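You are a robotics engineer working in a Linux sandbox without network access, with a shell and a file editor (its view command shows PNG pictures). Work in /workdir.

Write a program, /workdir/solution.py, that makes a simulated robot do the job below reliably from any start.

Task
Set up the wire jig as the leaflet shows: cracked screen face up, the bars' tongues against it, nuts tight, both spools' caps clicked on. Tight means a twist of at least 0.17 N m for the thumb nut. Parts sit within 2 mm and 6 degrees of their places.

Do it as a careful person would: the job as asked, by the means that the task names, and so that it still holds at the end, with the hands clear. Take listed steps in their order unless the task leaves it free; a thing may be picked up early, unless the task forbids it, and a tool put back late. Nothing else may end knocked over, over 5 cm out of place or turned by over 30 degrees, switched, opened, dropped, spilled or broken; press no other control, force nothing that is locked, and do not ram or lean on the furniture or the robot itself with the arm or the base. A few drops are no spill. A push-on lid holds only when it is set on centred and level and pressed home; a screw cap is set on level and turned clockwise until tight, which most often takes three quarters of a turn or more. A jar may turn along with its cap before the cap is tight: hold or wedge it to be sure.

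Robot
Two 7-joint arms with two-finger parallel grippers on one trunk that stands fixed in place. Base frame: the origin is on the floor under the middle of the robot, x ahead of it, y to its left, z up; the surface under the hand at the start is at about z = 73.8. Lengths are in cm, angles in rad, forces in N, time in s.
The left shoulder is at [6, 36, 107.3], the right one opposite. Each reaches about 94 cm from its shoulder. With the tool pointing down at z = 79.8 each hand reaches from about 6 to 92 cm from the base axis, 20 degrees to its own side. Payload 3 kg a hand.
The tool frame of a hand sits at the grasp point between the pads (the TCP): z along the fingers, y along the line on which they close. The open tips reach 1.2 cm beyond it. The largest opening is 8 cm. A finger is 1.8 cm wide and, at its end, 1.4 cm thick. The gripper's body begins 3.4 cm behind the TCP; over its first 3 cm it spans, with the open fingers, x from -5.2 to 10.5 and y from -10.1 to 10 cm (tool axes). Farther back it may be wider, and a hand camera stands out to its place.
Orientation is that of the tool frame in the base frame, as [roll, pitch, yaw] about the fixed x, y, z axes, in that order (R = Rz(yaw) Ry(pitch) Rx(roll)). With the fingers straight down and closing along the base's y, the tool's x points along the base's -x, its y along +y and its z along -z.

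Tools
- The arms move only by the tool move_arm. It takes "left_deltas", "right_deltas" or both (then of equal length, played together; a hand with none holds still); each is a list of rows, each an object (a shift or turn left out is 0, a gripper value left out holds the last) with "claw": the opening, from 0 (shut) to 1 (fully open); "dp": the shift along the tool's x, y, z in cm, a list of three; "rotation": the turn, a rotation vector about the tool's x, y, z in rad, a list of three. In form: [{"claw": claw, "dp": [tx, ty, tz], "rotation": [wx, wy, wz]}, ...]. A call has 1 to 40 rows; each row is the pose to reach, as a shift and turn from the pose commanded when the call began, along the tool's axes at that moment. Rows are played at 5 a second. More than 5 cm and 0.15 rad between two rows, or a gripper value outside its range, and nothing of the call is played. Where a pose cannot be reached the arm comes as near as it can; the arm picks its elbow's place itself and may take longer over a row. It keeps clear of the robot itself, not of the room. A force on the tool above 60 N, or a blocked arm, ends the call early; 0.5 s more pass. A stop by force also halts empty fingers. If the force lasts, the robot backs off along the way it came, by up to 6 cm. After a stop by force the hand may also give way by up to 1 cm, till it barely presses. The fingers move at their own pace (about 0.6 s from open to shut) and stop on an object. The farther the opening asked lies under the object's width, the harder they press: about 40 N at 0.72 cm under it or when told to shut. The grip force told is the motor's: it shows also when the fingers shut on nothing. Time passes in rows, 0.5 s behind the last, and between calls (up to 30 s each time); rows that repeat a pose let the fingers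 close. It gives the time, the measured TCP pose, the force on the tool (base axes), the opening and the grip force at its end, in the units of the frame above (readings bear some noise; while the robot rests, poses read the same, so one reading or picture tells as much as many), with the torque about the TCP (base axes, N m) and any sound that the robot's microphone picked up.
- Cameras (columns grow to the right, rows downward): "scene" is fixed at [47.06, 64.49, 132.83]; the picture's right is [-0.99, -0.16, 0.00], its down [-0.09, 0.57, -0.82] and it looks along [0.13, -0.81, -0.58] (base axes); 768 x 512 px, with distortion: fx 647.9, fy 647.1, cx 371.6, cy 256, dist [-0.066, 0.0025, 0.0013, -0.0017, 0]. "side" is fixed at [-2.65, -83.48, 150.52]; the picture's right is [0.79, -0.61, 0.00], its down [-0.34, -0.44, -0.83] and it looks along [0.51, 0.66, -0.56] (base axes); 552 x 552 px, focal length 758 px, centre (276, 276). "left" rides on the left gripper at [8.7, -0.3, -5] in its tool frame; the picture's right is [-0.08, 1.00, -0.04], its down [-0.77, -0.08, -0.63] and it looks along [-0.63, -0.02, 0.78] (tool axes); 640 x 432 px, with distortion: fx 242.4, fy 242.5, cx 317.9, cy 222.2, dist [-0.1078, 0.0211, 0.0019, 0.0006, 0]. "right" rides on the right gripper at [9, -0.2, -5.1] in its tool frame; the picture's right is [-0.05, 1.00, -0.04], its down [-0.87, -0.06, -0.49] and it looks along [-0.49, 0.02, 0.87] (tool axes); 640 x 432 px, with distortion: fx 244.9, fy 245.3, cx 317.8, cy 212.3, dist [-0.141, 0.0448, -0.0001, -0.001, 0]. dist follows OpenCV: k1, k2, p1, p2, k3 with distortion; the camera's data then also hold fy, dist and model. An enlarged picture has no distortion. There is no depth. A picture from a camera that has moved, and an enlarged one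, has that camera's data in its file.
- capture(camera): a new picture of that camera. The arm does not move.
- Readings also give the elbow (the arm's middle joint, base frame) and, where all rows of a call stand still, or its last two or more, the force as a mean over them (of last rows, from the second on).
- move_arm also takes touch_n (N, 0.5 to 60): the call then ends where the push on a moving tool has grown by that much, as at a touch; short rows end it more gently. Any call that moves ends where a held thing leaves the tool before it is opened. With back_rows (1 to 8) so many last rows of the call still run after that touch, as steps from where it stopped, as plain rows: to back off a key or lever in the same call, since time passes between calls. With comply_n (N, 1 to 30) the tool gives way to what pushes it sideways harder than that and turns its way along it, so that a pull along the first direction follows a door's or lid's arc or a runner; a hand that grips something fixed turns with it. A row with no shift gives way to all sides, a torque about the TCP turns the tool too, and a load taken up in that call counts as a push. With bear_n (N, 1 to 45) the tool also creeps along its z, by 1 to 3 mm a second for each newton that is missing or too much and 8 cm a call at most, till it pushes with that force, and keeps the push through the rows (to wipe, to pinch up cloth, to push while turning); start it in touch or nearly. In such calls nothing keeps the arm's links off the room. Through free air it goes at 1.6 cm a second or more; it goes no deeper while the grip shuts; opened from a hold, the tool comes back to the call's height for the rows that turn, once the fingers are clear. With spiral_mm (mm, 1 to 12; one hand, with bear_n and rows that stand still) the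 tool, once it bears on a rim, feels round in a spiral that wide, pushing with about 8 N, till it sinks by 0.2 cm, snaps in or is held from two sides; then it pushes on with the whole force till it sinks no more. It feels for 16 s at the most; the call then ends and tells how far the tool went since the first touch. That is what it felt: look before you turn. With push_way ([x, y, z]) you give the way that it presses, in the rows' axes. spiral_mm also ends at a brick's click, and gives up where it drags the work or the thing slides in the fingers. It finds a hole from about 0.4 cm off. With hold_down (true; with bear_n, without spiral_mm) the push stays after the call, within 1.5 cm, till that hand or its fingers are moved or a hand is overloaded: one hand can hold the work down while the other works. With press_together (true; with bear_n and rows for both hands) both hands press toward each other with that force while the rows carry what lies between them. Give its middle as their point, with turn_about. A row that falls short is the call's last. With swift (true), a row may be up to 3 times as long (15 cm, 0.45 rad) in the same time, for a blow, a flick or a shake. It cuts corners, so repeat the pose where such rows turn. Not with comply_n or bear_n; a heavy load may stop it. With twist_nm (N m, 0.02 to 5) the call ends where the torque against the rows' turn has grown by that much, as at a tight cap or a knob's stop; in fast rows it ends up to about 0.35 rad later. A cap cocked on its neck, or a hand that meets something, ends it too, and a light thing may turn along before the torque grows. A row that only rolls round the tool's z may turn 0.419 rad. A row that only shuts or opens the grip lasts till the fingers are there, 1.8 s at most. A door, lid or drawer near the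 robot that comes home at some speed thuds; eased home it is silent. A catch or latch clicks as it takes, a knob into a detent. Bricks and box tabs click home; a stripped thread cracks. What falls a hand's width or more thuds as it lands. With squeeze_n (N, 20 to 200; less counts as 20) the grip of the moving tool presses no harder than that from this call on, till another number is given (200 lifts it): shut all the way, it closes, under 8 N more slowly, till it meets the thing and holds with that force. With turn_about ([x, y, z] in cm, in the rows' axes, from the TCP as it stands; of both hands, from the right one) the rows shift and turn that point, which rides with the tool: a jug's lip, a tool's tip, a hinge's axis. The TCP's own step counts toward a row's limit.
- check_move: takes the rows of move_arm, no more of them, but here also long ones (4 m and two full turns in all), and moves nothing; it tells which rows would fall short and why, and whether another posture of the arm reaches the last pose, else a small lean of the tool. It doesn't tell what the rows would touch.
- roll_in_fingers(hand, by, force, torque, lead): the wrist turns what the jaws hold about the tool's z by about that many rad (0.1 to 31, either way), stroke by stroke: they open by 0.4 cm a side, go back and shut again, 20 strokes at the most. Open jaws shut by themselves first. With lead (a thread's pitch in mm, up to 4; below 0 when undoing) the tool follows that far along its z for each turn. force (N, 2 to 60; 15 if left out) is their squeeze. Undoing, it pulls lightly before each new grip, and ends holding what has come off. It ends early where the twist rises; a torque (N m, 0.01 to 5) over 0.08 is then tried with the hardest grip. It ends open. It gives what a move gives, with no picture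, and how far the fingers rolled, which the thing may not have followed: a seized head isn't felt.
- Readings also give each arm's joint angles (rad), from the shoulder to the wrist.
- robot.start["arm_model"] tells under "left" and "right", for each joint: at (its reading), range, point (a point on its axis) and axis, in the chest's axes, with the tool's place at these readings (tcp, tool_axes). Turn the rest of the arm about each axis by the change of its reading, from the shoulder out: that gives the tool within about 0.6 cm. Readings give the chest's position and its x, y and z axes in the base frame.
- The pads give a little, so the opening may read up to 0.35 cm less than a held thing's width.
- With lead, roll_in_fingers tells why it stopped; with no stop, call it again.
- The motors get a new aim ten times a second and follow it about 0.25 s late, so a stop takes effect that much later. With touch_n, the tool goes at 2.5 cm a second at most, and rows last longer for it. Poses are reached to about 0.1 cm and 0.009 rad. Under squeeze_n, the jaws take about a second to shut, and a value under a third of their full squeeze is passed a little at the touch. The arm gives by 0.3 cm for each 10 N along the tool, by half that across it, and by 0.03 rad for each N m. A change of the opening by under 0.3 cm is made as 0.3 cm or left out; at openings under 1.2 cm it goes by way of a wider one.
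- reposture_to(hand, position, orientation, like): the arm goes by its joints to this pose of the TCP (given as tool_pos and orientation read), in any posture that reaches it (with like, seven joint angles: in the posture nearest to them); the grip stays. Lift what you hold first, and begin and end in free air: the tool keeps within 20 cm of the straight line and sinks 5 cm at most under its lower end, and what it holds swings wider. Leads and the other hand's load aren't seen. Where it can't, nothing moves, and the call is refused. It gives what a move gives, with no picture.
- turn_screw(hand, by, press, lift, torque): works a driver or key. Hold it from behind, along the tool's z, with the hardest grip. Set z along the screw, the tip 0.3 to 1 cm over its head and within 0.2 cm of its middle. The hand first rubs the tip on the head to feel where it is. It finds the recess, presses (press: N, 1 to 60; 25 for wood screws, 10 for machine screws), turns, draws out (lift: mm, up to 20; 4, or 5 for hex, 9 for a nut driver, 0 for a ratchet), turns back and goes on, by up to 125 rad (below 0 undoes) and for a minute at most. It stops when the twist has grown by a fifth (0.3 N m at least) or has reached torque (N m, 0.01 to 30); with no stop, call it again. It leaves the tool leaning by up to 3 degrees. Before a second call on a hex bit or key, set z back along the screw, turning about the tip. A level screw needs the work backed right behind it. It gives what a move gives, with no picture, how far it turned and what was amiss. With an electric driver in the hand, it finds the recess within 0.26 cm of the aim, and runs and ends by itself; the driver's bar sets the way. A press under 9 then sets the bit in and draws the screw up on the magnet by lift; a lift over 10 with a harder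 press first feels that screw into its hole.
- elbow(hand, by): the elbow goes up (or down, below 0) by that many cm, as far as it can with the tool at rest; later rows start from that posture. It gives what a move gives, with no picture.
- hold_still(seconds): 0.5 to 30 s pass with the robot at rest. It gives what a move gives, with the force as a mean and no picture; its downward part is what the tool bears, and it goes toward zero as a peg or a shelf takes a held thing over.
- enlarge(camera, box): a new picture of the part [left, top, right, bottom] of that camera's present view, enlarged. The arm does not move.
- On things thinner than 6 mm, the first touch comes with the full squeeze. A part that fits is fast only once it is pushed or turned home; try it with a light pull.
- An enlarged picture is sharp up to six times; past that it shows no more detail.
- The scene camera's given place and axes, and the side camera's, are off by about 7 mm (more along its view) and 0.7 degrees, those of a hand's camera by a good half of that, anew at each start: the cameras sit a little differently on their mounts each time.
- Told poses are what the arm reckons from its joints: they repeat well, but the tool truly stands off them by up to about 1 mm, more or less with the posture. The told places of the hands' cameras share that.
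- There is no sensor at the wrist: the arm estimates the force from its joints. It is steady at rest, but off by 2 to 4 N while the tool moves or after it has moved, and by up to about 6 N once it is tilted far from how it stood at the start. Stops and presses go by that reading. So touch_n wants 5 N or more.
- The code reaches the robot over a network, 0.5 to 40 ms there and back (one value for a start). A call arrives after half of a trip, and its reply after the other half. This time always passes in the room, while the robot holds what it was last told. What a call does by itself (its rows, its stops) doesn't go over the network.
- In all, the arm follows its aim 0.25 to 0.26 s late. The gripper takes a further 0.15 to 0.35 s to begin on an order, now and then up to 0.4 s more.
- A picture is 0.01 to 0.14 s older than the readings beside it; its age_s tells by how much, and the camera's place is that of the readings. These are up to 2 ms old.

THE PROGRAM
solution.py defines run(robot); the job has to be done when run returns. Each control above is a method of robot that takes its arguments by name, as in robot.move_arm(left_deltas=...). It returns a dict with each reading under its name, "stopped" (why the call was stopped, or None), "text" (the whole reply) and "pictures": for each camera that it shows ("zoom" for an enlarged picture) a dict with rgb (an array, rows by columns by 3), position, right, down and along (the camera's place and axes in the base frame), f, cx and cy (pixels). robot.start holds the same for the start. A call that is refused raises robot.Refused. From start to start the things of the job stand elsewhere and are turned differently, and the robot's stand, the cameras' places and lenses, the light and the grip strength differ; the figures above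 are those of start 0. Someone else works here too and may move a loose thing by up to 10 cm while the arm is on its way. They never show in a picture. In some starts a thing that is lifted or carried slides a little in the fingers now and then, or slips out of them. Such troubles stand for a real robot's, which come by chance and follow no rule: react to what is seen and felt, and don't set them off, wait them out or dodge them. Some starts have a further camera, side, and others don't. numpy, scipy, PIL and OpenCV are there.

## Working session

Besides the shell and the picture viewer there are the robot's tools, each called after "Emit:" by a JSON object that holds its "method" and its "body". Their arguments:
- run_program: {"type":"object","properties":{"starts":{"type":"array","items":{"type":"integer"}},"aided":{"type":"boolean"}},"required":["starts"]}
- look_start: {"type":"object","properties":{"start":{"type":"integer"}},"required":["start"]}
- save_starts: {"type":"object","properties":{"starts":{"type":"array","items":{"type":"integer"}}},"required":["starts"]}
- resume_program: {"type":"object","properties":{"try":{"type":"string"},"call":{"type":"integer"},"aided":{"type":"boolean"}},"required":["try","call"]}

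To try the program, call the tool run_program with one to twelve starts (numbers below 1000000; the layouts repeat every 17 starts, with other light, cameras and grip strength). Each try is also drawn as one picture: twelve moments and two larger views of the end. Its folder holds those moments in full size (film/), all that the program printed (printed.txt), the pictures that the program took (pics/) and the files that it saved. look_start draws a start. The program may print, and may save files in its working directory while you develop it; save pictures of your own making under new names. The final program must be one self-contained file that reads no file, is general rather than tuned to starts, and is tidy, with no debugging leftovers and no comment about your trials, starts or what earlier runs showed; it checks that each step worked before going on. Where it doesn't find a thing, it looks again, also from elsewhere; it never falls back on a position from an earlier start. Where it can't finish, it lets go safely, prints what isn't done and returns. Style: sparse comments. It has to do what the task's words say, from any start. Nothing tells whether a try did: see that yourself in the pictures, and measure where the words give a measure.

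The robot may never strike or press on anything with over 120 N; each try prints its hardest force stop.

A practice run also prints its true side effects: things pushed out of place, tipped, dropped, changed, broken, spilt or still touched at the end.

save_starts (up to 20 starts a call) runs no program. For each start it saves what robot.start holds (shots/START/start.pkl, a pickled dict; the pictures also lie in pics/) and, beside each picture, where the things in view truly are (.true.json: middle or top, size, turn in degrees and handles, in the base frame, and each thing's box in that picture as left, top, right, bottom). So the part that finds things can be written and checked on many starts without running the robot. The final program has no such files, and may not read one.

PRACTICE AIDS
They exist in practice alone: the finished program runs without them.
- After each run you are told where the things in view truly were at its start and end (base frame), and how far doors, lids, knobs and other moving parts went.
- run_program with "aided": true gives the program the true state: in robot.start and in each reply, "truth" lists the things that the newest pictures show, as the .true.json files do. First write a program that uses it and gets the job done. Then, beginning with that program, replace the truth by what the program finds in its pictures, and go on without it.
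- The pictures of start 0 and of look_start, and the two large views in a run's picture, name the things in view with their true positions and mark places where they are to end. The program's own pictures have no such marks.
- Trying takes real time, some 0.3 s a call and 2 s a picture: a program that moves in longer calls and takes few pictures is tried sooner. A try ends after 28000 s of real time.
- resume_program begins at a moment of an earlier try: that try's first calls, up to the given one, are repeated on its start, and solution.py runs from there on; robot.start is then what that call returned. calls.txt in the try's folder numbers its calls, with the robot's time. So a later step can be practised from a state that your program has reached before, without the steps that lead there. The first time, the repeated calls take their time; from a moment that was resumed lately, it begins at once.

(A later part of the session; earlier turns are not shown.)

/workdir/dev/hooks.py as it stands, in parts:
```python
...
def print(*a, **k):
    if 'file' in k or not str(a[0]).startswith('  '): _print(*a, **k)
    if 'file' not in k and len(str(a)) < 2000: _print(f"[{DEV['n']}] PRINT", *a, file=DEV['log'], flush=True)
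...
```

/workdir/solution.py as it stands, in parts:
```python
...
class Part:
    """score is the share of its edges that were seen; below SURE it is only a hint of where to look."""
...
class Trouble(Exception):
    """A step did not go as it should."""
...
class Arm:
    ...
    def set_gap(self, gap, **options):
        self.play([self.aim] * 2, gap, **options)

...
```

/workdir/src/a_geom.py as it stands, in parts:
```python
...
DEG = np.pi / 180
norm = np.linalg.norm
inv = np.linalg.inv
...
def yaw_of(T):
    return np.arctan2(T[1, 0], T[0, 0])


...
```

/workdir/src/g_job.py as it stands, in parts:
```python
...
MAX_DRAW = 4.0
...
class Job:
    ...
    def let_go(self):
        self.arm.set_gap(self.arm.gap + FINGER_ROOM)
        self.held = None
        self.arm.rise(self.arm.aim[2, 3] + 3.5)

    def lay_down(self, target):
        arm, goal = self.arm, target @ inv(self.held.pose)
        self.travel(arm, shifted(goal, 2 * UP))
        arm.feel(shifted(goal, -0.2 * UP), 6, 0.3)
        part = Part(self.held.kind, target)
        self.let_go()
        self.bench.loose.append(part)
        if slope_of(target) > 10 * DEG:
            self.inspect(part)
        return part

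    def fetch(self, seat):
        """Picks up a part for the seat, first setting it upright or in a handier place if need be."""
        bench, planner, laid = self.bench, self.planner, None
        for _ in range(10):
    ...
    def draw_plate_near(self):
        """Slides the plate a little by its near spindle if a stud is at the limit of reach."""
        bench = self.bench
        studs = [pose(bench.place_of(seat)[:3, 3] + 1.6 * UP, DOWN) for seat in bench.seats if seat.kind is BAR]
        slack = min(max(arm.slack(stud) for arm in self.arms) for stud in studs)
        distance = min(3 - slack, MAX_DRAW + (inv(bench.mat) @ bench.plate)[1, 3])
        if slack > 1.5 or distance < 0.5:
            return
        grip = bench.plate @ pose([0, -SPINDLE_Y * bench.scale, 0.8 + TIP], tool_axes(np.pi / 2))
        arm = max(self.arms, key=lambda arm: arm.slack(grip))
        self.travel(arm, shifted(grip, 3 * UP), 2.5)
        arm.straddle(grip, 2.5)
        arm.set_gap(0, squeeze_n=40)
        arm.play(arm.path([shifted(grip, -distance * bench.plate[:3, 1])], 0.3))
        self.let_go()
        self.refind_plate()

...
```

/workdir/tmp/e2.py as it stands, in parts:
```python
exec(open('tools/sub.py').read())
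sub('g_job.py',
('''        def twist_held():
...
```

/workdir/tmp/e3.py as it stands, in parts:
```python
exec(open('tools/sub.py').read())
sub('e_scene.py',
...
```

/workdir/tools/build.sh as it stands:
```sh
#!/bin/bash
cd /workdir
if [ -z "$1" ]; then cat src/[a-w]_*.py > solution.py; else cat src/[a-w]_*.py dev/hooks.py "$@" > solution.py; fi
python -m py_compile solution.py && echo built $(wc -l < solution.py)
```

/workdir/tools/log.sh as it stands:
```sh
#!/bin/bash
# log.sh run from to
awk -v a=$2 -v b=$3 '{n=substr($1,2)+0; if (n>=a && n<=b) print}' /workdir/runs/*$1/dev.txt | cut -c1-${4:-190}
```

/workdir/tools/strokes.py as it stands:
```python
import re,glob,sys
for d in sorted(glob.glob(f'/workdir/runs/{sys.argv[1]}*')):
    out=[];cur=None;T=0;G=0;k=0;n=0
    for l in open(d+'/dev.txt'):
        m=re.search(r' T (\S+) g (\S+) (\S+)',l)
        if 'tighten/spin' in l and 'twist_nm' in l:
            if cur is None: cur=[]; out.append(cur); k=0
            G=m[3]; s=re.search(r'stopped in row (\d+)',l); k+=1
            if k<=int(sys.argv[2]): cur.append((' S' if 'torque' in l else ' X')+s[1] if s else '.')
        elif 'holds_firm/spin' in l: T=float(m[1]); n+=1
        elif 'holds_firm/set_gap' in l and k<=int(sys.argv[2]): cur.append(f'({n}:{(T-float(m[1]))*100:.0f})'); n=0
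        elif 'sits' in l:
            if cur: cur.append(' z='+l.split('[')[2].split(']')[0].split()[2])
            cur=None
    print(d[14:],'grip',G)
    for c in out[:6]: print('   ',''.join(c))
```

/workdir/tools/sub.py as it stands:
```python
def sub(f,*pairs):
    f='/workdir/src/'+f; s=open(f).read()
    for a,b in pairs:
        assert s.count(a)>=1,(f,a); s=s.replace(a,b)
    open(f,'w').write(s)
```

Emit:
{"method": "resume_program", "body": {"try": "041_start927483", "call": 232}}

```text
start 927483: the program ran to its end; ended at 524 s after 5 calls; force stops 0; side effects: none; picture: runs/043_start927483/film.png
truly, at the start (base frame, cm): cracked screen middle [63.9, -1.5, 74.9], turned 0.0 degrees; clamp bar middle [90.3, 19.8, 74.4], turned -147.0 degrees; clamp bar middle [75.3, 18.8, 74.5], turned -54.0 degrees; clamp bar middle [72.5, 14.3, 74.5], turned -178.0 degrees; clamp bar middle [67.7, 21.2, 74.5], turned 80.0 degrees; wire spool middle [71.4, -17.0, 74.7], turned 75.0 degrees; wire spool middle [67.9, -24.7, 74.7], turned -161.0 degrees; thumb nut middle [85.7, -16.6, 74.7], turned -4.0 degrees; thumb nut middle [84.0, -20.8, 74.7], turned 24.0 degrees; thumb nut middle [78.2, -16.5, 74.7], turned 117.0 degrees; thumb nut middle [76.7, -23.3, 74.7], turned -133.0 degrees; spindle cap middle [59.7, -11.6, 74.8], turned -43.0 degrees; spindle cap middle [60.6, -23.0, 74.8], turned 94.0 degrees; solvent bottle middle [63.4, -46.0, 80.6], turned 143.0 degrees; jig board middle [73.6, -1.3, 74.1], turned -90.0 degrees; wire jig plate middle [79.7, -1.4, 76.0], turned -90.0 degrees
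truly, at the end (base frame, cm): cracked screen middle [76.0, -1.3, 75.9], turned 1.0 degrees; clamp bar middle [60.4, 12.3, 74.5], turned -90.0 degrees; clamp bar middle [78.3, -9.7, 75.9], turned -89.0 degrees; clamp bar middle [73.6, 7.1, 75.9], turned 91.0 degrees; clamp bar middle [78.1, 7.1, 75.9], turned 91.0 degrees; wire spool middle [71.4, -17.0, 74.7], turned 75.0 degrees; wire spool middle [67.9, -24.7, 74.7], turned -161.0 degrees; thumb nut middle [85.7, -16.6, 74.7], turned -4.0 degrees; thumb nut middle [84.0, -20.8, 74.7], turned 24.0 degrees; thumb nut middle [78.2, -16.5, 74.7], turned 117.0 degrees; thumb nut middle [76.7, -23.3, 74.7], turned -133.0 degrees; spindle cap middle [59.7, -11.6, 74.8], turned -43.0 degrees; spindle cap middle [60.6, -23.0, 74.8], turned 94.0 degrees; jig board middle [73.6, -1.3, 74.1], turned -90.0 degrees; wire jig plate middle [76.0, -1.3, 76.0], turned -89.0 degrees; solvent bottle middle [63.4, -46.0, 80.6], turned 143.0 degrees
0 gap 0.0 False
```

```bash
cd /workdir; cp old/clean_v8.py solution.py; cut -c1-150 runs/043*/dev.txt; echo; tools/log.sh 041_start340006 163 172 170; echo; grep -n "PRINT" runs/041_start3400{01,13,15,05}/dev.txt | cut -c1-140; grep "fit \['plate'\]" runs/041_start340009/dev.txt | awk -F'r \\[' '{split($2,a," "); v=a[3]+0; if (v>0.8||v<-0.8) print}' | cut -c1-130 | head -20
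```

```text
[3] g/set_gap L2 t 522.1 [61.35, 12.81, 78.98] F [2.2, -1.7, 2.4] T 0.13 g 0.0 34.7 J 0.9 0.9 -0.4 -0.8 
[3] PRINT 0 gap 0.0 False
[4] g/set_gap L2 t 523.6 [61.35, 12.81, 78.98] F [2.3, -1.8, 2.4] T 0.14 g 3.0 0.0 J 0.9 0.9 -0.4 -0.8 
[4] REAL 6 CPU 0

[163]    fit ['bar'] 0.92 [71.287  1.177 79.199] d [-0.004 -0.002 -0.001] r [ 0.1  0.1 -0.1]
[163]    fit ['plate'] 0.96 [73.87  10.091 76.345] d [ 0.014 -0.01  -0.005] r [ 0. -0. -0.]
[164] insert/move L1 t 291.4 [71.24, 1.03, 80.52] F [0.7, 0.0, 2.1] T 0.23 g 1.3 42.6 J 0.2 1.0 0.4 -0.9 
[165] insert/feel L4 touch_n=6 t 292.7 [71.25, 1.05, 79.8] F [0.8, -0.1, 1.9] T 0.18 g 1.3 42.6 J 0.2 1.0 0.4 -0.9 
[166] insert/feel L12 touch_n=8 t 295.9 [71.24, 1.0, 77.93] F [2.5, 0.4, 2.6] T 0.24 g 1.3 43.6 J 0.2 1.0 0.3 -0.9 stopped in row 12 (left hand): touch
[167] insert/bed_in L6 t 297.6 [71.29, 1.0, 77.93] F [3.1, -1.7, 4.8] T 0.21 g 1.3 42.9 J 0.2 1.0 0.4 -0.9 
[168] let_go/set_gap L2 t 298.5 [71.28, 1.08, 77.91] F [2.5, 0.0, 1.4] T 0.17 g 1.69 0.1 J 0.2 1.0 0.3 -0.9 stopped in row 1 (left hand): the force on the tool passed its
[169] rise/move L1 t 299.2 [71.19, 1.16, 81.44] F [1.2, 1.4, -1.5] T 0.08 g 1.69 0.0 J 0.2 0.9 0.4 -0.9  stops so far: 1, the hardest at 60 N stops so far
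[171]    fit ['plate'] 0.95 [73.876 10.129 76.331] d [ 0.006  0.038 -0.019] r [ 0. -0. -0.]
[171]    sits near right bar 0.79 [-0.    -0.015 -0.024] [-0.2  0.7 -2. ]
[172] travel/move L11 t 305.6 [74.15, -5.91, 80.26] F [1.6, -1.3, -0.5] T 0.32 g 5.4 0.1 J 0.4 1.1 0.2 0.1  stops so far: 1, the hardest at 60 N stops so far

runs/041_start340001/dev.txt:300:[277] PRINT Trouble: the plate is no longer where it lay
runs/041_start340001/dev.txt:669:[627] PRINT The wire jig is set up.
runs/041_start340013/dev.txt:59:[84] PRINT Trouble: the screen does not sit right
runs/041_start340013/dev.txt:694:[637] PRINT The wire jig is set up.
runs/041_start340015/dev.txt:97:[118] PRINT Trouble: the bar is not between the fingers
runs/041_start340015/dev.txt:643:[629] PRINT The wire jig is set up.
runs/041_start340005/dev.txt:148:[169] PRINT Trouble: the bar is no longer where it lay
runs/041_start340005/dev.txt:431:[463] PRINT Trouble: no loose nut is to be seen
runs/041_start340005/dev.txt:618:[659] PRINT Trouble: the left arm did not get through (stopped in row 8 (left hand): the held thing left th
runs/041_start340005/dev.txt:673:[724] PRINT The wire jig is set up.
[266]    fit ['plate'] 0.15 [75.306  1.298 75.076] d [0.062 0.089 0.006] r [-0.   0.  -1.2]
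[266]    fit ['plate'] 0.14 [74.716  1.213 75.034] d [ 0.039  0.053 -0.036] r [-0.  -0.  -1.1]
[266]    fit ['plate'] 0.29 [74.252  1.54  75.034] d [-0.011  0.166 -0.036] r [-0.  -0.  -1.2]
[435]    fit ['plate'] 0.63 [73.997  1.982 75.032] d [-0.277  0.024 -0.038] r [-0.  -0.   1.8]
[435]    fit ['plate'] 0.17 [74.777  1.858 75.063] d [-0.265  0.018 -0.007] r [ 0. -0.  2.]
[444]    fit ['plate'] 0.69 [73.933  1.924 75.042] d [-0.32   0.114 -0.028] r [-0.  0.  2.]
[444]    fit ['plate'] 0.34 [74.227  1.765 75.066] d [-0.28   0.136 -0.004] r [0.  0.  1.9]
[453]    fit ['plate'] 0.68 [73.942  1.92  75.062] d [-0.28   0.166 -0.008] r [-0.   0.   2.1]
[453]    fit ['plate'] 0.31 [74.155  1.794 75.082] d [-0.319  0.225  0.012] r [-0.   0.   2.5]
```

```bash
cd /workdir; tools/log.sh 041_start340009 232 270 175 | grep -v "set_gap\|grip_at\|'plate'\] 0\.[0-4]" | cut -c1-150; python - <<'E'
exec(open('/workdir/tools/lib.py').read())
for r in sorted(glob.glob('runs/0[34]*/state.pkl')):
    if r[5:8] not in ('030','031','035','037','041'): continue
    st=pickle.load(open(r,'rb')); s=st[max(st)]; d=inv(s['mat'])@s['plate']
    if norm(d[:2,3])>3.3 or abs(yaw_of(d))>3*DEG: print(r[5:-10],d[:2,3],round(norm(d[:2,3]),2),round(yaw_of(d)/DEG,1))
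E
```

```text
[232] tighten/spin L13 twist_nm=0.28 t 476.1 [78.62, 9.19, 77.77] F [0.7, -0.7, 1.5] T 0.0 g 2.16 46.9 J 0.0 1.2 0.5 -3.3 
[236] tighten/spin L13 twist_nm=0.28 t 486.6 [78.65, 9.13, 77.84] F [6.6, -2.5, 4.9] T -0.14 g 2.16 46.7 J 0.0 1.2 0.5 -3.3 
[240] tighten/spin L13 twist_nm=0.28 t 497.3 [78.64, 9.15, 77.86] F [1.4, 2.4, 5.6] T 0.01 g 2.16 46.8 J 0.1 1.2 0.5 -3.3 
[244] tighten/spin L13 twist_nm=0.28 t 507.4 [78.63, 9.15, 77.72] F [1.0, 1.3, 2.0] T 0.06 g 2.13 46.5 J 0.1 1.2 0.5 -3.3 
[248] tighten/spin L13 twist_nm=0.28 t 516.6 [78.65, 9.14, 77.68] F [1.9, -0.8, 1.7] T 0.04 g 2.13 46.5 J 0.1 1.2 0.5 -3.3 
[252] tighten/spin L13 twist_nm=0.28 t 523.7 [78.58, 9.15, 77.78] F [1.0, -1.3, 1.2] T -0.33 g 2.09 46.5 J 0.3 1.1 0.0 0.1 stopped in row 6 (left hand
[256] holds_firm/spin L3 t 528.4 [78.6, 9.16, 77.78] F [2.3, -2.3, 1.8] T 0.55 g 2.09 46.8 J 0.3 1.1 0.0 0.0 
[260] holds_firm/spin L9 t 533.8 [78.64, 9.12, 77.73] F [-0.2, 2.7, 4.5] T 0.21 g 2.09 46.4 J 0.3 1.1 0.1 -0.4 
[261] holds_firm/spin L3 t 534.9 [78.57, 9.11, 77.75] F [-4.4, 1.7, 6.4] T 0.17 g 2.11 47.0 J 0.3 1.1 0.1 -0.5 
[262] holds_firm/spin L3 t 536.0 [78.64, 9.18, 77.74] F [6.0, -2.6, 0.1] T 0.72 g 2.11 47.5 J 0.3 1.1 0.1 -0.6 
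[264] rise/move L1 t 538.2 [78.55, 9.15, 81.31] F [2.3, 0.7, -1.0] T 0.06 g 2.82 0.1 J 0.3 1.1 0.1 -0.6 
[266]    sits far left nut 0.95 [ 0.014 -0.016  0.046] [0.  0.2 0. ]
[267] rise/move L6 t 545.5 [78.58, 9.23, 102.05] F [3.5, -1.0, -1.4] T 0.01 g 2.82 0.0 J 0.3 0.9 0.2 -0.6 
[268] park/move L14 t 548.9 [39.97, 48.14, 107.78] F [1.5, -0.9, -2.0] T 0.07 g 2.82 0.0 J -0.2 -0.6 -0.1 -0.3 
[269] travel/move R19 t 553.6 [77.75, -14.64, 79.05] F [-1.5, -1.0, 0.2] T 0.01 g 5.26 0.0 J 0.1 0.9 0.2 -0.6 
030_start14 [-0.241 -3.603] 3.61 2.6
030_start1706 [-0.002 -3.683] 3.68 -1.3
030_start1714 [ 0.138 -3.827] 3.83 -0.9
031_start3406 [-0.316 -3.866] 3.88 1.4
035_start3414 [-0.074 -3.458] 3.46 1.6
035_start3415 [ 0.647 -2.845] 2.92 -3.5
035_start5114 [ 0.174 -3.592] 3.6 0.2
041_start340006 [-0.157 -3.42 ] 3.42 -2.1
041_start340009 [-1.187 -3.494] 3.69 -10.9
041_start340014 [ 0.077 -3.649] 3.65 3.2
041_start357014 [ 0.293 -3.601] 3.61 0.7
041_start927483 [-0.038 -3.734] 3.73 1.7
```

```bash
cd /workdir; python - <<'E'
exec(open('tools/sub.py').read())
sub('g_job.py',('''        arm, goal = self.arm, target @ inv(self.held.pose)
''','''        arm, held = self.arm, self.held
        goal = target @ inv(held.pose)
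'''),
('''        part = Part(self.held.kind, target)
        self.let_go()
        self.bench.loose.append(part)
''','''        self.let_go()
        # Shutting the fingers shakes off a part that clings to a pad, or else catches it.
        arm.set_gap(0)
        if arm.grips_something:
            self.held = held
            raise Trouble(f"the {held.kind.name} has not left the hand")
        part = Part(held.kind, target)
        self.bench.loose.append(part)
'''),
('''        """Slides the plate a little by its near spindle if a stud is at the limit of reach."""
''','''        """Slides the plate by its near spindle if a stud is at the limit of reach, or back if it came too far."""
'''),
('''        distance = min(3 - slack, MAX_DRAW + (inv(bench.mat) @ bench.plate)[1, 3])
        if slack > 1.5 or distance < 0.5:
''','''        distance = min(3 - slack if slack < 1.5 else 0, MAX_DRAW + (inv(bench.mat) @ bench.plate)[1, 3])
        if abs(distance) < 0.5:
'''))
E
tools/build.sh; python tools/lint.py; cp solution.py old/clean_v9.py; grep "draw_plate_near" runs/041_start340009/dev.txt | cut -c1-130; python tools/strokes.py 041 20 | cut -c1-200 | head -50 | tail -50 | grep 340009; tools/log.sh 041_start340001 266 277 150 | grep -v "'plate'\] 0\.[0-4]"; tools/log.sh 041_start340015 113 118 170
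```

```text
built 1602
[90] draw_plate_near/set_gap L2 squeeze_n=40 t 187.9 [71.56, 1.03, 77.05] F [0.3, 0.4, 2.5] T -0.1 g 0.68 42.7 J 0.4 1.0 0.1 0.4 
[91] fit_part/draw_plate_near L9 t 190.2 [69.3, 1.35, 77.04] F [6.8, -1.1, -2.3] T -0.04 g 0.68 42.5 J 0.4 0.9 0.1 0.4 
041_start340009 grip 46.9
[267]    fit ['nut'] 0.91 [75.178  9.239 80.118] d [-0.038  0.004  0.041] r [ 0.1 -0.1  0.3]
[267]    fit ['plate'] 0.85 [76.076 -0.031 76.59 ] d [0.006 0.017 0.01 ] r [0.  0.  0.1]
[268] insert/move R1 t 549.7 [75.02, 9.16, 81.26] F [-1.2, -1.9, 0.9] T 0.06 g 2.21 27.3 J 0.7 1.1 -0.1 0.2 
[270]    fit ['nut'] 0.86 [75.116  9.26  79.493] d [-0.05  -0.014  0.014] r [-0.   0.1  0.3]
[270]    fit ['plate'] 0.86 [76.064 -0.015 76.586] d [-0.012  0.017  0.007] r [0. 0. 0.]
[271] insert/move R1 t 551.6 [75.17, 9.14, 81.08] F [0.0, -2.8, 0.1] T 0.18 g 2.21 27.3 J 0.7 1.1 -0.1 0.2 
[272] insert/feel R5 touch_n=6 t 553.1 [75.12, 9.12, 80.87] F [0.6, -1.0, -1.4] T 0.07 g 2.21 27.6 J 0.7 1.1 -0.1 0.2 stopped in row 5 (right hand): t
[273] insert/spiral R2 bear_n=8 spiral_mm=3 push_way=[0.28 0.   0.96] t 564.4 [74.68, 8.14, 79.99] F [6.8, 4.5, 5.3] T -0.01 g 2.21 27.7 J 0.7 1.1 -0.
[274] let_go/set_gap R2 t 566.1 [74.68, 8.14, 79.99] F [-0.8, -0.8, -0.1] T -0.03 g 3.12 0.0 J 0.7 1.1 -0.1 0.2 
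[275] rise/move R1 t 567.0 [74.43, 7.93, 82.92] F [-1.2, -0.9, -0.4] T -0.02 g 3.12 0.1 J 0.7 1.0 -0.1 0.2 
[277] PRINT Trouble: the plate is no longer where it lay
[113] travel/move L8 t 220.7 [74.95, 31.35, 79.57] F [-0.5, 1.2, 0.3] T 0.02 g 4.37 0.1 J -0.2 0.8 0.3 -2.0 
[115]    part bar 0.95 [74.893 31.404 74.471] d [-0.053  0.021 -0.011] r [-0.3  0.2  0.2] slope 0 1.8
[115] PLAN bar 1.6 left pitch 0 slopes 0 0 w 1.3 at [74.893 31.404 74.471] to [70.952 22.172 75.845]
[116] straddle/move L1 t 228.2 [74.86, 31.34, 78.03] F [0.2, 2.0, 0.1] T 0.18 g 2.27 0.0 J -0.2 0.9 0.3 -2.0 
[117] <genexpr>/feel L5 touch_n=8 t 229.9 [74.88, 31.37, 76.03] F [-0.9, 2.1, 1.2] T 0.11 g 2.27 0.0 J -0.2 0.9 0.3 -2.0 
[118] pick/set_gap L2 squeeze_n=40 t 231.2 [74.88, 31.37, 76.05] F [-1.0, 2.1, 1.5] T 0.11 g 0.0 33.4 J -0.2 0.9 0.3 -2.0 
[118] PRINT Trouble: the bar is not between the fingers
```

Emit:
{"method": "run_program", "body": {"starts": [510014,510016,510005,510007,510002,510004,510008,510010,510011,510012,527014,510006]}}

```text
start 510014: the program ran to its end; ended at 1364 s after 724 calls; force stops 0; side effects: none; picture: runs/044_start510014/film.png
truly, at the start (base frame, cm): cracked screen middle [63.9, -1.5, 74.9], turned 0.0 degrees; clamp bar middle [90.3, 19.8, 74.4], turned -147.0 degrees; clamp bar middle [75.3, 18.7, 74.5], turned -54.0 degrees; clamp bar middle [72.5, 14.3, 74.5], turned -178.0 degrees; clamp bar middle [67.7, 21.1, 74.5], turned 80.0 degrees; wire spool middle [71.4, -17.0, 74.7], turned 75.0 degrees; wire spool middle [67.9, -24.8, 74.7], turned -161.0 degrees; thumb nut middle [85.7, -16.6, 74.7], turned -4.0 degrees; thumb nut middle [84.0, -20.8, 74.7], turned 24.0 degrees; thumb nut middle [78.2, -16.6, 74.7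], turned 117.0 degrees; thumb nut middle [76.7, -23.3, 74.7], turned -133.0 degrees; spindle cap middle [59.7, -11.6, 74.8], turned -43.0 degrees; spindle cap middle [60.6, -23.0, 74.8], turned 94.0 degrees; solvent bottle middle [63.3, -46.0, 80.6], turned 143.0 degrees; jig board middle [73.6, -1.4, 74.1], turned -90.0 degrees; wire jig plate middle [79.7, -1.4, 76.0], turned -90.0 degrees
truly, at the end (base frame, cm): cracked screen middle [76.1, -1.2, 75.9], turned 1.0 degrees; clamp bar middle [74.0, -9.7, 75.9], turned -89.0 degrees; clamp bar middle [78.5, -9.7, 75.9], turned -89.0 degrees; clamp bar middle [73.7, 7.2, 75.9], turned 92.0 degrees; clamp bar middle [78.2, 7.2, 75.9], turned 91.0 degrees; wire spool middle [70.1, -1.4, 76.3], turned 32.0 degrees; wire spool middle [82.2, -1.2, 76.3], turned -160.0 degrees; thumb nut middle [74.0, -10.3, 77.1], turned 99.0 degrees; thumb nut middle [78.2, 7.7, 77.1], turned 84.0 degrees; thumb nut middle [73.7, 7.7, 77.1], turned 152.0 degrees; thumb nut middle [78.5, -10.2, 77.1], turned 6.0 degrees; spindle cap middle [82.1, -1.2, 77.8], turned -98.0 degrees; spindle cap middle [70.0, -1.4, 77.8], turned 111.0 degrees; solvent bottle middle [63.3, -46.0, 80.6], turned 143.0 degrees
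Trouble: the nut is not between the fingers
The wire jig is set up.

start 510016: the program ran to its end; ended at 1095 s after 597 calls; force stops 0; side effects: none; picture: runs/044_start510016/film.png
truly, at the start (base frame, cm): cracked screen middle [51.6, 1.3, 75.5], turned 0.0 degrees; clamp bar middle [72.9, 22.6, 75.2], turned -81.0 degrees; clamp bar middle [65.8, 21.9, 75.2], turned 167.0 degrees; clamp bar middle [63.6, 17.8, 75.2], turned -77.0 degrees; clamp bar middle [55.3, 15.3, 75.2], turned 96.0 degrees; wire spool middle [52.2, -17.6, 75.3], turned 15.0 degrees; wire spool middle [53.0, -23.6, 75.3], turned 72.0 degrees; thumb nut middle [73.8, -17.9, 75.4], turned 84.0 degrees; thumb nut middle [73.7, -28.2, 75.4], turned 21.0 degrees; thumb nut middle [63.5, -17.9, 75.4], turned -16.0 degrees; thumb nut middle [62.8, -21.7, 75.4], turned -100.0 degrees; spindle cap middle [53.1, -7.3, 75.5], turned 141.0 degrees; spindle cap middle [44.9, -21.6, 75.5], turned 90.0 degrees; cotton bud pot middle [46.0, -39.8, 78.9], turned 45.0 degrees; wire jig plate middle [66.6, 1.3, 76.7], turned -92.0 degrees; jig board middle [60.6, 1.5, 74.8], turned -92.0 degrees
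truly, at the end (base frame, cm): cracked screen middle [66.7, 1.3, 76.6], turned -2.0 degrees; clamp bar middle [64.2, -7.0, 76.5], turned -92.0 degrees; clamp bar middle [64.9, 9.8, 76.5], turned 88.0 degrees; clamp bar middle [68.6, -7.2, 76.5], turned -92.0 degrees; clamp bar middle [69.3, 9.6, 76.5], turned 88.0 degrees; wire spool middle [60.8, 1.5, 77.0], turned 90.0 degrees; wire spool middle [72.7, 1.1, 77.0], turned 130.0 degrees; thumb nut middle [68.6, -7.7, 77.7], turned -115.0 degrees; thumb nut middle [64.1, -7.5, 77.7], turned -137.0 degrees; thumb nut middle [69.3, 10.1, 77.7], turned 126.0 degrees; thumb nut middle [64.8, 10.3, 77.7], turned -3.0 degrees; spindle cap middle [60.7, 1.5, 78.4], turned 154.0 degrees; spindle cap middle [72.7, 1.1, 78.4], turned 102.0 degrees; cotton bud pot middle [46.0, -39.8, 78.9], turned 45.0 degrees; spray cap middle [68.0, -49.3, 75.4], turned 61.0 degrees
Trouble: the bar is no longer where it lay
The wire jig is set up.

start 510005: the program ran to its end; ended at 1393 s after 775 calls; force stops 0; side effects: none; picture: runs/044_start510005/film.png
truly, at the start (base frame, cm): cracked screen middle [47.4, -8.8, 75.4], turned 165.0 degrees; clamp bar middle [75.5, 5.3, 75.0], turned 23.0 degrees; clamp bar middle [66.1, 7.3, 75.1], turned -8.0 degrees; clamp bar middle [60.7, 9.7, 75.1], turned 82.0 degrees; clamp bar middle [53.5, 4.8, 75.1], turned 165.0 degrees; wire spool middle [49.0, -23.3, 75.2], turned -151.0 degrees; wire spool middle [45.5, -36.3, 75.2], turned 16.0 degrees; thumb nut middle [61.5, -25.4, 75.3], turned -115.0 degrees; thumb nut middle [58.8, -31.2, 75.3], turned -162.0 degrees; thumb nut middle [56.6, -25.7, 75.3], turned 55.0 degrees; thumb nut middle [56.1,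 -37.5, 75.3], turned -120.0 degrees; spindle cap middle [39.3, -24.6, 75.4], turned 77.0 degrees; spindle cap middle [35.2, -34.4, 74.8], turned 87.0 degrees; jig board middle [56.5, -10.1, 74.6], turned -101.0 degrees; spray cap middle [55.2, -61.5, 75.3], turned 95.0 degrees; wire jig plate middle [62.4, -11.3, 76.5], turned -101.0 degrees
truly, at the end (base frame, cm): cracked screen middle [62.6, -11.2, 76.5], turned -11.0 degrees; clamp bar middle [58.8, -18.9, 76.4], turned -101.0 degrees; clamp bar middle [63.2, -19.8, 76.4], turned -101.0 degrees; clamp bar middle [66.4, -3.5, 76.4], turned 79.0 degrees; clamp bar middle [62.0, -2.6, 76.4], turned 79.0 degrees; wire spool middle [68.5, -12.4, 76.9], turned 168.0 degrees; wire spool middle [56.8, -10.0, 76.9], turned 110.0 degrees; thumb nut middle [63.0, -20.4, 77.6], turned 144.0 degrees; thumb nut middle [66.5, -2.9, 77.6], turned 107.0 degrees; thumb nut middle [62.1, -2.0, 77.6], turned -94.0 degrees; thumb nut middle [58.7, -19.5, 77.6], turned -155.0 degrees; spindle cap middle [68.5, -12.4, 78.3], turned 76.0 degrees; spindle cap middle [56.7, -10.0, 78.3], turned 118.0 degrees; spray cap middle [55.2, -61.5, 75.3], turned 95.0 degrees
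Trouble: the nut is no longer where it lay
The wire jig is set up.

start 510007: the program ran to its end; ended at 1294 s after 712 calls; force stops 0; side effects: none; picture: runs/044_start510007/film.png
truly, at the start (base frame, cm): cracked screen middle [59.9, -8.0, 76.0], turned 168.0 degrees; clamp bar middle [87.5, 8.3, 75.7], turned 97.0 degrees; clamp bar middle [79.0, 9.7, 75.7], turned -172.0 degrees; clamp bar middle [72.9, 10.1, 75.7], turned -106.0 degrees; clamp bar middle [64.5, 4.1, 75.7], turned -136.0 degrees; wire spool middle [58.8, -19.5, 75.8], turned -94.0 degrees; wire spool middle [62.0, -34.9, 75.8], turned -99.0 degrees; thumb nut middle [78.6, -30.4, 75.9], turned -28.0 degrees; thumb nut middle [74.3, -31.5, 75.9], turned -118.0 degrees; thumb nut middle [71.5, -25.1, 75.9], turned 32.0 degrees; thumb nut middle [70.5, -35.5, 75.9], turned 12.0 degrees; spindle cap middle [51.4, -28.4, 76.0], turned 170.0 degrees; spindle cap middle [51.4, -34.3, 76.0], turned 54.0 degrees; cotton bud pot middle [51.7, -56.2, 79.4], turned -17.0 degrees; spray cap middle [70.1, -59.3, 76.0], turned 134.0 degrees; jig board middle [69.3, -9.4, 75.3], turned -100.0 degrees
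truly, at the end (base frame, cm): cracked screen middle [72.5, -10.1, 77.1], turned -9.0 degrees; clamp bar middle [69.1, -17.9, 77.0], turned -98.0 degrees; clamp bar middle [76.0, -2.3, 77.0], turned 81.0 degrees; clamp bar middle [71.7, -1.7, 77.0], turned 81.0 degrees; clamp bar middle [73.4, -18.5, 77.0], turned -99.0 degrees; wire spool middle [78.4, -11.0, 77.5], turned -123.0 degrees; wire spool middle [66.8, -9.1, 77.5], turned -111.0 degrees; thumb nut middle [73.3, -19.1, 78.2], turned -33.0 degrees; thumb nut middle [69.0, -18.4, 78.2], turned 146.0 degrees; thumb nut middle [71.7, -1.1, 78.2], turned -62.0 degrees; thumb nut middle [76.1, -1.8, 78.2], turned -59.0 degrees; spindle cap middle [78.4, -11.0, 78.9], turned 171.0 degrees; spindle cap middle [66.7, -9.1, 78.9], turned -166.0 degrees; cotton bud pot middle [51.7, -56.2, 79.4], turned -17.0 degrees
Trouble: the bar is no longer where it lay
Trouble: the right arm did not get through (stopped in row 5 (right hand): the held thing left the tool; the commanded pose is now the measured one)
The wire jig is set up.

start 510002: the program ran to its end; ended at 1158 s after 625 calls; force stops 0; side effects: none; picture: runs/044_start510002/film.png
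truly, at the start (base frame, cm): cracked screen middle [46.9, 10.6, 75.6], turned -166.0 degrees; clamp bar middle [64.2, 30.9, 75.2], turned -33.0 degrees; clamp bar middle [61.7, 28.3, 75.2], turned -10.0 degrees; clamp bar middle [55.2, 26.1, 75.2], turned -6.0 degrees; clamp bar middle [50.6, 27.6, 75.2], turned -106.0 degrees; wire spool middle [53.7, -7.5, 75.4], turned 104.0 degrees; wire spool middle [51.0, -18.3, 75.4], turned 61.0 degrees; thumb nut middle [66.4, -5.6, 75.4], turned 41.0 degrees; thumb nut middle [66.4, -14.5, 75.4], turned 178.0 degrees; thumb nut middle [61.5, -5.0, 75.4], turned -45.0 degrees; thumb nut middle [60.3, -10.3, 75.4], turned 75.0 degrees; spindle cap middle [43.2, 0.1, 75.5], turned 112.0 degrees; spindle cap middle [51.0, -13.2, 75.5], turned -117.0 degrees; spray can middle [58.0, -32.6, 85.9], turned 137.0 degrees; spray cap middle [68.5, -39.5, 75.5], turned 110.0 degrees; spray bottle middle [71.7, -43.6, 79.1], turned -105.0 degrees
truly, at the end (base frame, cm): cracked screen middle [62.8, 10.9, 76.7], turned 3.0 degrees; clamp bar middle [60.9, 2.1, 76.6], turned -87.0 degrees; clamp bar middle [65.5, 2.5, 76.6], turned -87.0 degrees; clamp bar middle [64.7, 19.6, 76.6], turned 93.0 degrees; clamp bar middle [60.1, 19.3, 76.6], turned 93.0 degrees; wire spool middle [69.0, 11.2, 77.1], turned 152.0 degrees; wire spool middle [56.6, 10.5, 77.1], turned 146.0 degrees; thumb nut middle [60.0, 20.0, 77.8], turned 132.0 degrees; thumb nut middle [60.9, 1.6, 77.8], turned -141.0 degrees; thumb nut middle [65.5, 1.8, 77.8], turned 28.0 degrees; thumb nut middle [64.6, 20.2, 77.8], turned 130.0 degrees; spindle cap middle [68.9, 11.2, 78.6], turned 129.0 degrees; spindle cap middle [56.6, 10.6, 78.6], turned -98.0 degrees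; spray can middle [58.0, -32.6, 85.9], turned 137.0 degrees; spray bottle middle [71.7, -43.6, 79.1], turned -105.0 degrees; spray cap middle [68.5, -39.5, 75.5], turned 110.0 degrees
Trouble: the right arm did not get through (stopped in row 5 (right hand): the held thing left the tool; the commanded pose is now the measured one)
The wire jig is set up.

start 510004: the program ran to its end; ended at 1059 s after 585 calls; force stops 0; side effects: none; picture: runs/044_start510004/film.png
truly, at the start (base frame, cm): cracked screen middle [56.9, -4.7, 76.1], turned -157.0 degrees; clamp bar middle [79.7, 8.5, 75.7], turned -47.0 degrees; clamp bar middle [73.0, 11.4, 75.7], turned -7.0 degrees; clamp bar middle [68.4, 10.3, 75.7], turned 78.0 degrees; clamp bar middle [60.9, 11.5, 75.7], turned -54.0 degrees; wire spool middle [58.7, -15.2, 75.9], turned 143.0 degrees; wire spool middle [59.8, -27.8, 75.9], turned 94.0 degrees; thumb nut middle [76.5, -24.2, 75.9], turned -138.0 degrees; thumb nut middle [75.5, -32.8, 75.9], turned 147.0 degrees; thumb nut middle [65.8, -20.6, 75.9], turned -151.0 degrees; thumb nut middle [64.7, -30.9, 75.9], turned 16.0 degrees; spindle cap middle [50.2, -10.9, 76.0], turned -143.0 degrees; spindle cap middle [50.2, -21.3, 76.0], turned 71.0 degrees; spray can middle [75.0, 33.3, 86.5], turned 170.0 degrees; jig board middle [66.5, -6.4, 75.3], turned -98.0 degrees; wire jig plate middle [72.5, -7.2, 77.2], turned -98.0 degrees
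truly, at the end (base frame, cm): cracked screen middle [72.6, -7.2, 77.2], turned -8.0 degrees; clamp bar middle [69.2, -15.2, 77.1], turned -98.0 degrees; clamp bar middle [76.0, 0.8, 77.1], turned 82.0 degrees; clamp bar middle [71.6, 1.4, 77.1], turned 82.0 degrees; clamp bar middle [73.7, -16.0, 77.1], turned -98.0 degrees; wire spool middle [78.7, -8.1, 77.5], turned 105.0 degrees; wire spool middle [66.7, -6.4, 77.5], turned 64.0 degrees; thumb nut middle [69.2, -15.9, 78.3], turned 163.0 degrees; thumb nut middle [73.6, -16.5, 78.3], turned 178.0 degrees; thumb nut middle [76.1, 1.4, 78.3], turned -160.0 degrees; thumb nut middle [71.6, 2.0, 78.3], turned -38.0 degrees; spindle cap middle [66.6, -6.4, 79.0], turned -117.0 degrees; spindle cap middle [78.6, -8.1, 79.0], turned 71.0 degrees; spray cap middle [69.5, -56.8, 76.1], turned 45.0 degrees; spray can middle [75.0, 33.3, 86.5], turned 170.0 degrees
The wire jig is set up.

start 510008: the program ran to its end; ended at 1059 s after 604 calls; force stops 0; side effects: none; picture: runs/044_start510008/film.png
truly, at the start (base frame, cm): cracked screen middle [59.0, 1.6, 76.2], turned 19.0 degrees; clamp bar middle [77.0, 19.9, 75.9], turned 126.0 degrees; clamp bar middle [71.6, 23.0, 75.9], turned 161.0 degrees; clamp bar middle [69.0, 18.9, 75.9], turned -40.0 degrees; clamp bar middle [61.8, 22.1, 75.9], turned -16.0 degrees; wire spool middle [66.1, -14.6, 76.0], turned -60.0 degrees; wire spool middle [70.1, -23.7, 76.0], turned -91.0 degrees; thumb nut middle [78.6, -12.2, 76.1], turned -8.0 degrees; thumb nut middle [80.1, -22.3, 76.1], turned -171.0 degrees; thumb nut middle [71.3, -14.7, 76.1], turned 162.0 degrees; thumb nut middle [74.1, -26.4, 76.1], turned -129.0 degrees;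 spindle cap middle [59.9, -8.3, 76.2], turned 118.0 degrees; spindle cap middle [55.4, -25.0, 76.2], turned 104.0 degrees; jig board middle [68.3, 1.7, 75.4], turned -88.0 degrees; wire jig plate middle [74.4, 1.9, 77.4], turned -88.0 degrees; cotton bud pot middle [67.5, -45.6, 79.5], turned 125.0 degrees
truly, at the end (base frame, cm): cracked screen middle [74.6, 1.8, 77.3], turned 2.0 degrees; clamp bar middle [76.6, 10.3, 77.2], turned 92.0 degrees; clamp bar middle [72.1, 10.2, 77.2], turned 92.0 degrees; clamp bar middle [77.1, -6.5, 77.2], turned -89.0 degrees; clamp bar middle [72.5, -6.7, 77.2], turned -88.0 degrees; wire spool middle [80.6, 2.1, 77.7], turned 1.0 degrees; wire spool middle [68.4, 1.6, 77.7], turned -106.0 degrees; thumb nut middle [77.1, -7.1, 78.4], turned -80.0 degrees; thumb nut middle [72.0, 10.8, 78.4], turned 111.0 degrees; thumb nut middle [76.5, 10.9, 78.4], turned 100.0 degrees; thumb nut middle [72.6, -7.3, 78.4], turned -78.0 degrees; spindle cap middle [80.6, 2.0, 79.2], turned 148.0 degrees; spindle cap middle [68.4, 1.6, 79.2], turned 134.0 degrees; cotton bud pot middle [67.5, -45.6, 79.5], turned 125.0 degrees
The wire jig is set up.

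start 510010: the program ran to its end; ended at 1356 s after 721 calls; force stops 0; side effects: none; picture: runs/044_start510010/film.png
truly, at the start (base frame, cm): cracked screen middle [52.4, -5.3, 76.0], turned -7.0 degrees; clamp bar middle [76.6, 12.3, 75.6], turned -105.0 degrees; clamp bar middle [70.6, 11.6, 75.6], turned -90.0 degrees; clamp bar middle [61.7, 11.6, 75.6], turned -161.0 degrees; clamp bar middle [61.8, 7.1, 75.6], turned 177.0 degrees; wire spool middle [57.8, -21.7, 75.8], turned -46.0 degrees; wire spool middle [55.8, -31.6, 75.8], turned 67.0 degrees; thumb nut middle [74.2, -22.4, 75.8], turned -16.0 degrees; thumb nut middle [70.9, -35.8, 75.8], turned 134.0 degrees; thumb nut middle [63.6, -27.8, 75.8], turned -118.0 degrees; thumb nut middle [62.6, -32.6, 75.8], turned 140.0 degrees; spindle cap middle [51.9, -21.5, 75.9], turned -4.0 degrees; spindle cap middle [46.5, -26.4, 75.9], turned 36.0 degrees; spray can middle [85.6, 30.2, 86.4], turned 127.0 degrees; spray bottle middle [56.0, -48.4, 79.1], turned 106.0 degrees; wire jig plate middle [68.0, -7.0, 77.1], turned -95.0 degrees
truly, at the end (base frame, cm): cracked screen middle [68.2, -7.3, 77.0], turned -6.0 degrees; clamp bar middle [66.8, 1.3, 77.0], turned 85.0 degrees; clamp bar middle [69.6, -15.8, 77.0], turned -96.0 degrees; clamp bar middle [71.2, 0.9, 77.0], turned 84.0 degrees; clamp bar middle [65.2, -15.4, 77.0], turned -96.0 degrees; wire spool middle [62.2, -6.6, 77.4], turned -91.0 degrees; wire spool middle [74.2, -7.8, 77.4], turned 31.0 degrees; thumb nut middle [71.3, 1.5, 78.2], turned -122.0 degrees; thumb nut middle [65.1, -15.9, 78.2], turned 91.0 degrees; thumb nut middle [66.8, 1.9, 78.2], turned 104.0 degrees; thumb nut middle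 [69.6, -16.4, 78.2], turned 69.0 degrees; spindle cap middle [74.2, -7.8, 78.9], turned 5.0 degrees; spindle cap middle [62.2, -6.7, 78.9], turned 51.0 degrees; spray bottle middle [56.0, -48.4, 79.1], turned 106.0 degrees; spray cap middle [66.7, -56.6, 75.8], turned 61.0 degrees
Trouble: the bar is no longer where it lay
The wire jig is set up.

start 510011: the program ran to its end; ended at 1008 s after 550 calls; force stops 1, the hardest at 60 N; side effects: none; picture: runs/044_start510011/film.png
truly, at the start (base frame, cm): cracked screen middle [50.2, 19.5, 75.8], turned -6.0 degrees; clamp bar middle [70.6, 41.0, 75.5], turned 8.0 degrees; clamp bar middle [67.9, 39.5, 75.5], turned 126.0 degrees; clamp bar middle [58.0, 36.1, 75.5], turned -108.0 degrees; clamp bar middle [49.9, 39.8, 75.5], turned 165.0 degrees; wire spool middle [56.1, 3.5, 75.6], turned 144.0 degrees; wire spool middle [60.5, -3.4, 75.6], turned 100.0 degrees; thumb nut middle [73.9, 5.9, 75.7], turned 21.0 degrees; thumb nut middle [74.9, -2.2, 75.7], turned -38.0 degrees; thumb nut middle [66.3, 1.5, 75.7], turned -25.0 degrees; thumb nut middle [69.4, -3.0, 75.7], turned -66.0 degrees; spindle cap middle [48.0, 3.5, 75.8], turned -87.0 degrees; spindle cap middle [52.2, -5.7, 75.8], turned -108.0 degrees; jig board middle [59.6, 20.3, 75.0], turned -83.0 degrees; wire jig plate middle [65.6, 21.0, 77.0], turned -83.0 degrees; spray can middle [67.1, 62.1, 86.2], turned 138.0 degrees
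truly, at the end (base frame, cm): cracked screen middle [65.8, 21.1, 76.9], turned 7.0 degrees; clamp bar middle [69.0, 13.0, 76.8], turned -83.0 degrees; clamp bar middle [64.6, 12.5, 76.8], turned -83.0 degrees; clamp bar middle [62.5, 29.1, 76.8], turned 97.0 degrees; clamp bar middle [67.0, 29.8, 76.8], turned 97.0 degrees; wire spool middle [71.8, 21.8, 77.3], turned -171.0 degrees; wire spool middle [59.8, 20.4, 77.3], turned 160.0 degrees; thumb nut middle [62.4, 29.7, 78.0], turned 7.0 degrees; thumb nut middle [64.6, 11.9, 78.0], turned -116.0 degrees; thumb nut middle [69.1, 12.4, 78.0], turned -72.0 degrees; thumb nut middle [66.9, 30.3, 78.0], turned -99.0 degrees; spindle cap middle [71.7, 21.8, 78.7], turned -42.0 degrees; spindle cap middle [59.7, 20.4, 78.7], turned -98.0 degrees; spray can middle [67.1, 62.1, 86.2], turned 138.0 degrees; cotton bud pot middle [59.9, -27.5, 79.1], turned 88.0 degrees
The wire jig is set up.

start 510012: the program ran to its end; ended at 1136 s after 623 calls; force stops 0; side effects: none; picture: runs/044_start510012/film.png
truly, at the start (base frame, cm): cracked screen middle [48.0, -11.1, 75.1], turned 160.0 degrees; clamp bar middle [68.8, 4.1, 74.7], turned -77.0 degrees; clamp bar middle [64.2, 7.3, 74.7], turned 78.0 degrees; clamp bar middle [59.5, 5.6, 74.7], turned -119.0 degrees; clamp bar middle [55.5, 10.3, 74.7], turned 100.0 degrees; wire spool middle [46.8, -26.4, 74.9], turned 82.0 degrees; wire spool middle [52.7, -33.8, 74.9], turned 56.0 degrees; thumb nut middle [68.3, -28.3, 74.9], turned -5.0 degrees; thumb nut middle [62.8, -36.3, 74.9], turned -94.0 degrees; thumb nut middle [54.9, -29.1, 74.9], turned -51.0 degrees; thumb nut middle [58.2, -39.2, 74.9], turned 25.0 degrees; spindle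 cap middle [44.6, -20.6, 75.0], turned 156.0 degrees; spindle cap middle [40.5, -31.9, 75.0], turned 143.0 degrees; jig board middle [56.8, -11.7, 74.3], turned -97.0 degrees; wire jig plate middle [62.7, -12.4, 76.2], turned -97.0 degrees; spray bottle middle [65.5, -57.3, 79.0], turned -94.0 degrees
truly, at the end (base frame, cm): cracked screen middle [63.0, -12.3, 76.1], turned -7.0 degrees; clamp bar middle [64.2, -20.8, 76.1], turned -97.0 degrees; clamp bar middle [59.8, -20.2, 76.1], turned -97.0 degrees; clamp bar middle [61.8, -3.9, 76.1], turned 83.0 degrees; clamp bar middle [66.2, -4.4, 76.1], turned 83.0 degrees; wire spool middle [68.9, -13.0, 76.5], turned 30.0 degrees; wire spool middle [57.1, -11.6, 76.5], turned 47.0 degrees; thumb nut middle [66.2, -3.8, 77.2], turned -25.0 degrees; thumb nut middle [59.8, -20.8, 77.2], turned -178.0 degrees; thumb nut middle [61.8, -3.3, 77.2], turned -155.0 degrees; thumb nut middle [64.1, -21.3, 77.2], turned -1.0 degrees; spindle cap middle [68.9, -13.0, 77.9], turned 156.0 degrees; spindle cap middle [57.1, -11.6, 77.9], turned 173.0 degrees; spray bottle middle [65.5, -57.3, 79.0], turned -94.0 degrees; spray cap middle [60.7, -61.1, 75.2], turned 63.0 degrees
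The wire jig is set up.

start 527014: the program ran to its end; ended at 1270 s after 671 calls; force stops 0; side effects: none; picture: runs/044_start527014/film.png
truly, at the start (base frame, cm): cracked screen middle [63.9, -1.5, 74.9], turned 0.0 degrees; clamp bar middle [90.3, 19.8, 74.4], turned -147.0 degrees; clamp bar middle [75.3, 18.7, 74.5], turned -54.0 degrees; clamp bar middle [72.5, 14.3, 74.5], turned -178.0 degrees; clamp bar middle [67.7, 21.1, 74.5], turned 80.0 degrees; wire spool middle [71.4, -17.0, 74.7], turned 75.0 degrees; wire spool middle [67.9, -24.8, 74.7], turned -161.0 degrees; thumb nut middle [85.7, -16.6, 74.7], turned -4.0 degrees; thumb nut middle [84.0, -20.8, 74.7], turned 24.0 degrees; thumb nut middle [78.2, -16.6, 74.7], turned 117.0 degrees; thumb nut middle [76.7, -23.3, 74.7], turned -133.0 degrees; spindle cap middle [59.7, -11.6, 74.8], turned -43.0 degrees; spindle cap middle [60.6, -23.0, 74.8], turned 94.0 degrees; solvent bottle middle [63.3, -46.0, 80.6], turned 143.0 degrees; jig board middle [73.6, -1.4, 74.1], turned -90.0 degrees; wire jig plate middle [79.7, -1.4, 76.0], turned -90.0 degrees
truly, at the end (base frame, cm): cracked screen middle [75.9, -1.2, 75.9], turned 0.0 degrees; clamp bar middle [73.7, -9.6, 75.9], turned -90.0 degrees; clamp bar middle [78.2, -9.6, 75.9], turned -90.0 degrees; clamp bar middle [73.6, 7.2, 75.9], turned 91.0 degrees; clamp bar middle [78.1, 7.2, 75.9], turned 90.0 degrees; wire spool middle [81.9, -1.1, 76.3], turned -14.0 degrees; wire spool middle [69.8, -1.2, 76.3], turned -160.0 degrees; thumb nut middle [73.7, -10.2, 77.1], turned 94.0 degrees; thumb nut middle [78.0, 7.8, 77.1], turned 102.0 degrees; thumb nut middle [78.2, -10.1, 77.1], turned -153.0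 degrees; thumb nut middle [73.6, 7.8, 77.1], turned -100.0 degrees; spindle cap middle [81.9, -1.1, 77.8], turned -87.0 degrees; spindle cap middle [69.8, -1.2, 77.8], turned 125.0 degrees; solvent bottle middle [63.3, -46.0, 80.6], turned 143.0 degrees
The wire jig is set up.

start 510006: the program ran to its end; ended at 1266 s after 706 calls; force stops 0; side effects: none; picture: runs/044_start510006/film.png
truly, at the start (base frame, cm): cracked screen middle [62.3, 10.7, 75.8], turned 158.0 degrees; clamp bar middle [83.9, 30.7, 75.5], turned 167.0 degrees; clamp bar middle [77.1, 27.4, 75.5], turned 33.0 degrees; clamp bar middle [72.0, 28.9, 75.5], turned -70.0 degrees; clamp bar middle [65.0, 30.1, 75.5], turned 172.0 degrees; wire spool middle [69.6, -6.7, 75.6], turned -113.0 degrees; wire spool middle [67.4, -14.8, 75.6], turned -62.0 degrees; thumb nut middle [80.7, -4.1, 75.7], turned -156.0 degrees; thumb nut middle [83.4, -10.3, 75.7], turned 49.0 degrees; thumb nut middle [74.2, -5.8, 75.7], turned -75.0 degrees; thumb nut middle [73.9, -16.1, 75.7], turned -5.0 degrees; spindle cap middle [65.2, -2.1, 75.8], turned 20.0 degrees; spindle cap middle [58.3, -15.9, 75.8], turned -118.0 degrees; jig board middle [71.5, 10.2, 75.0], turned -90.0 degrees; wire jig plate middle [77.5, 10.2, 77.0], turned -90.0 degrees; spray can middle [73.1, 53.3, 86.2], turned -138.0 degrees
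truly, at the end (base frame, cm): cracked screen middle [74.0, 10.2, 76.9], turned -1.0 degrees; clamp bar middle [76.4, 18.5, 76.8], turned 89.0 degrees; clamp bar middle [71.6, 1.8, 76.8], turned -91.0 degrees; clamp bar middle [76.1, 1.8, 76.8], turned -92.0 degrees; clamp bar middle [72.0, 18.6, 76.8], turned 89.0 degrees; wire spool middle [80.1, 10.1, 77.3], turned -56.0 degrees; wire spool middle [68.0, 10.3, 77.3], turned -92.0 degrees; thumb nut middle [71.6, 1.3, 78.0], turned 39.0 degrees; thumb nut middle [76.1, 1.2, 78.0], turned -40.0 degrees; thumb nut middle [76.4, 19.2, 78.0], turned 101.0 degrees; thumb nut middle [71.9, 19.2, 78.0], turned -23.0 degrees; spindle cap middle [67.9, 10.3, 78.7], turned 49.0 degrees; spindle cap middle [80.1, 10.1, 78.7], turned -89.0 degrees; spray can middle [73.1, 53.3, 86.2], turned -138.0 degrees
Trouble: the nut is no longer where it lay
Trouble: no loose spool is to be seen
The wire jig is set up.
```

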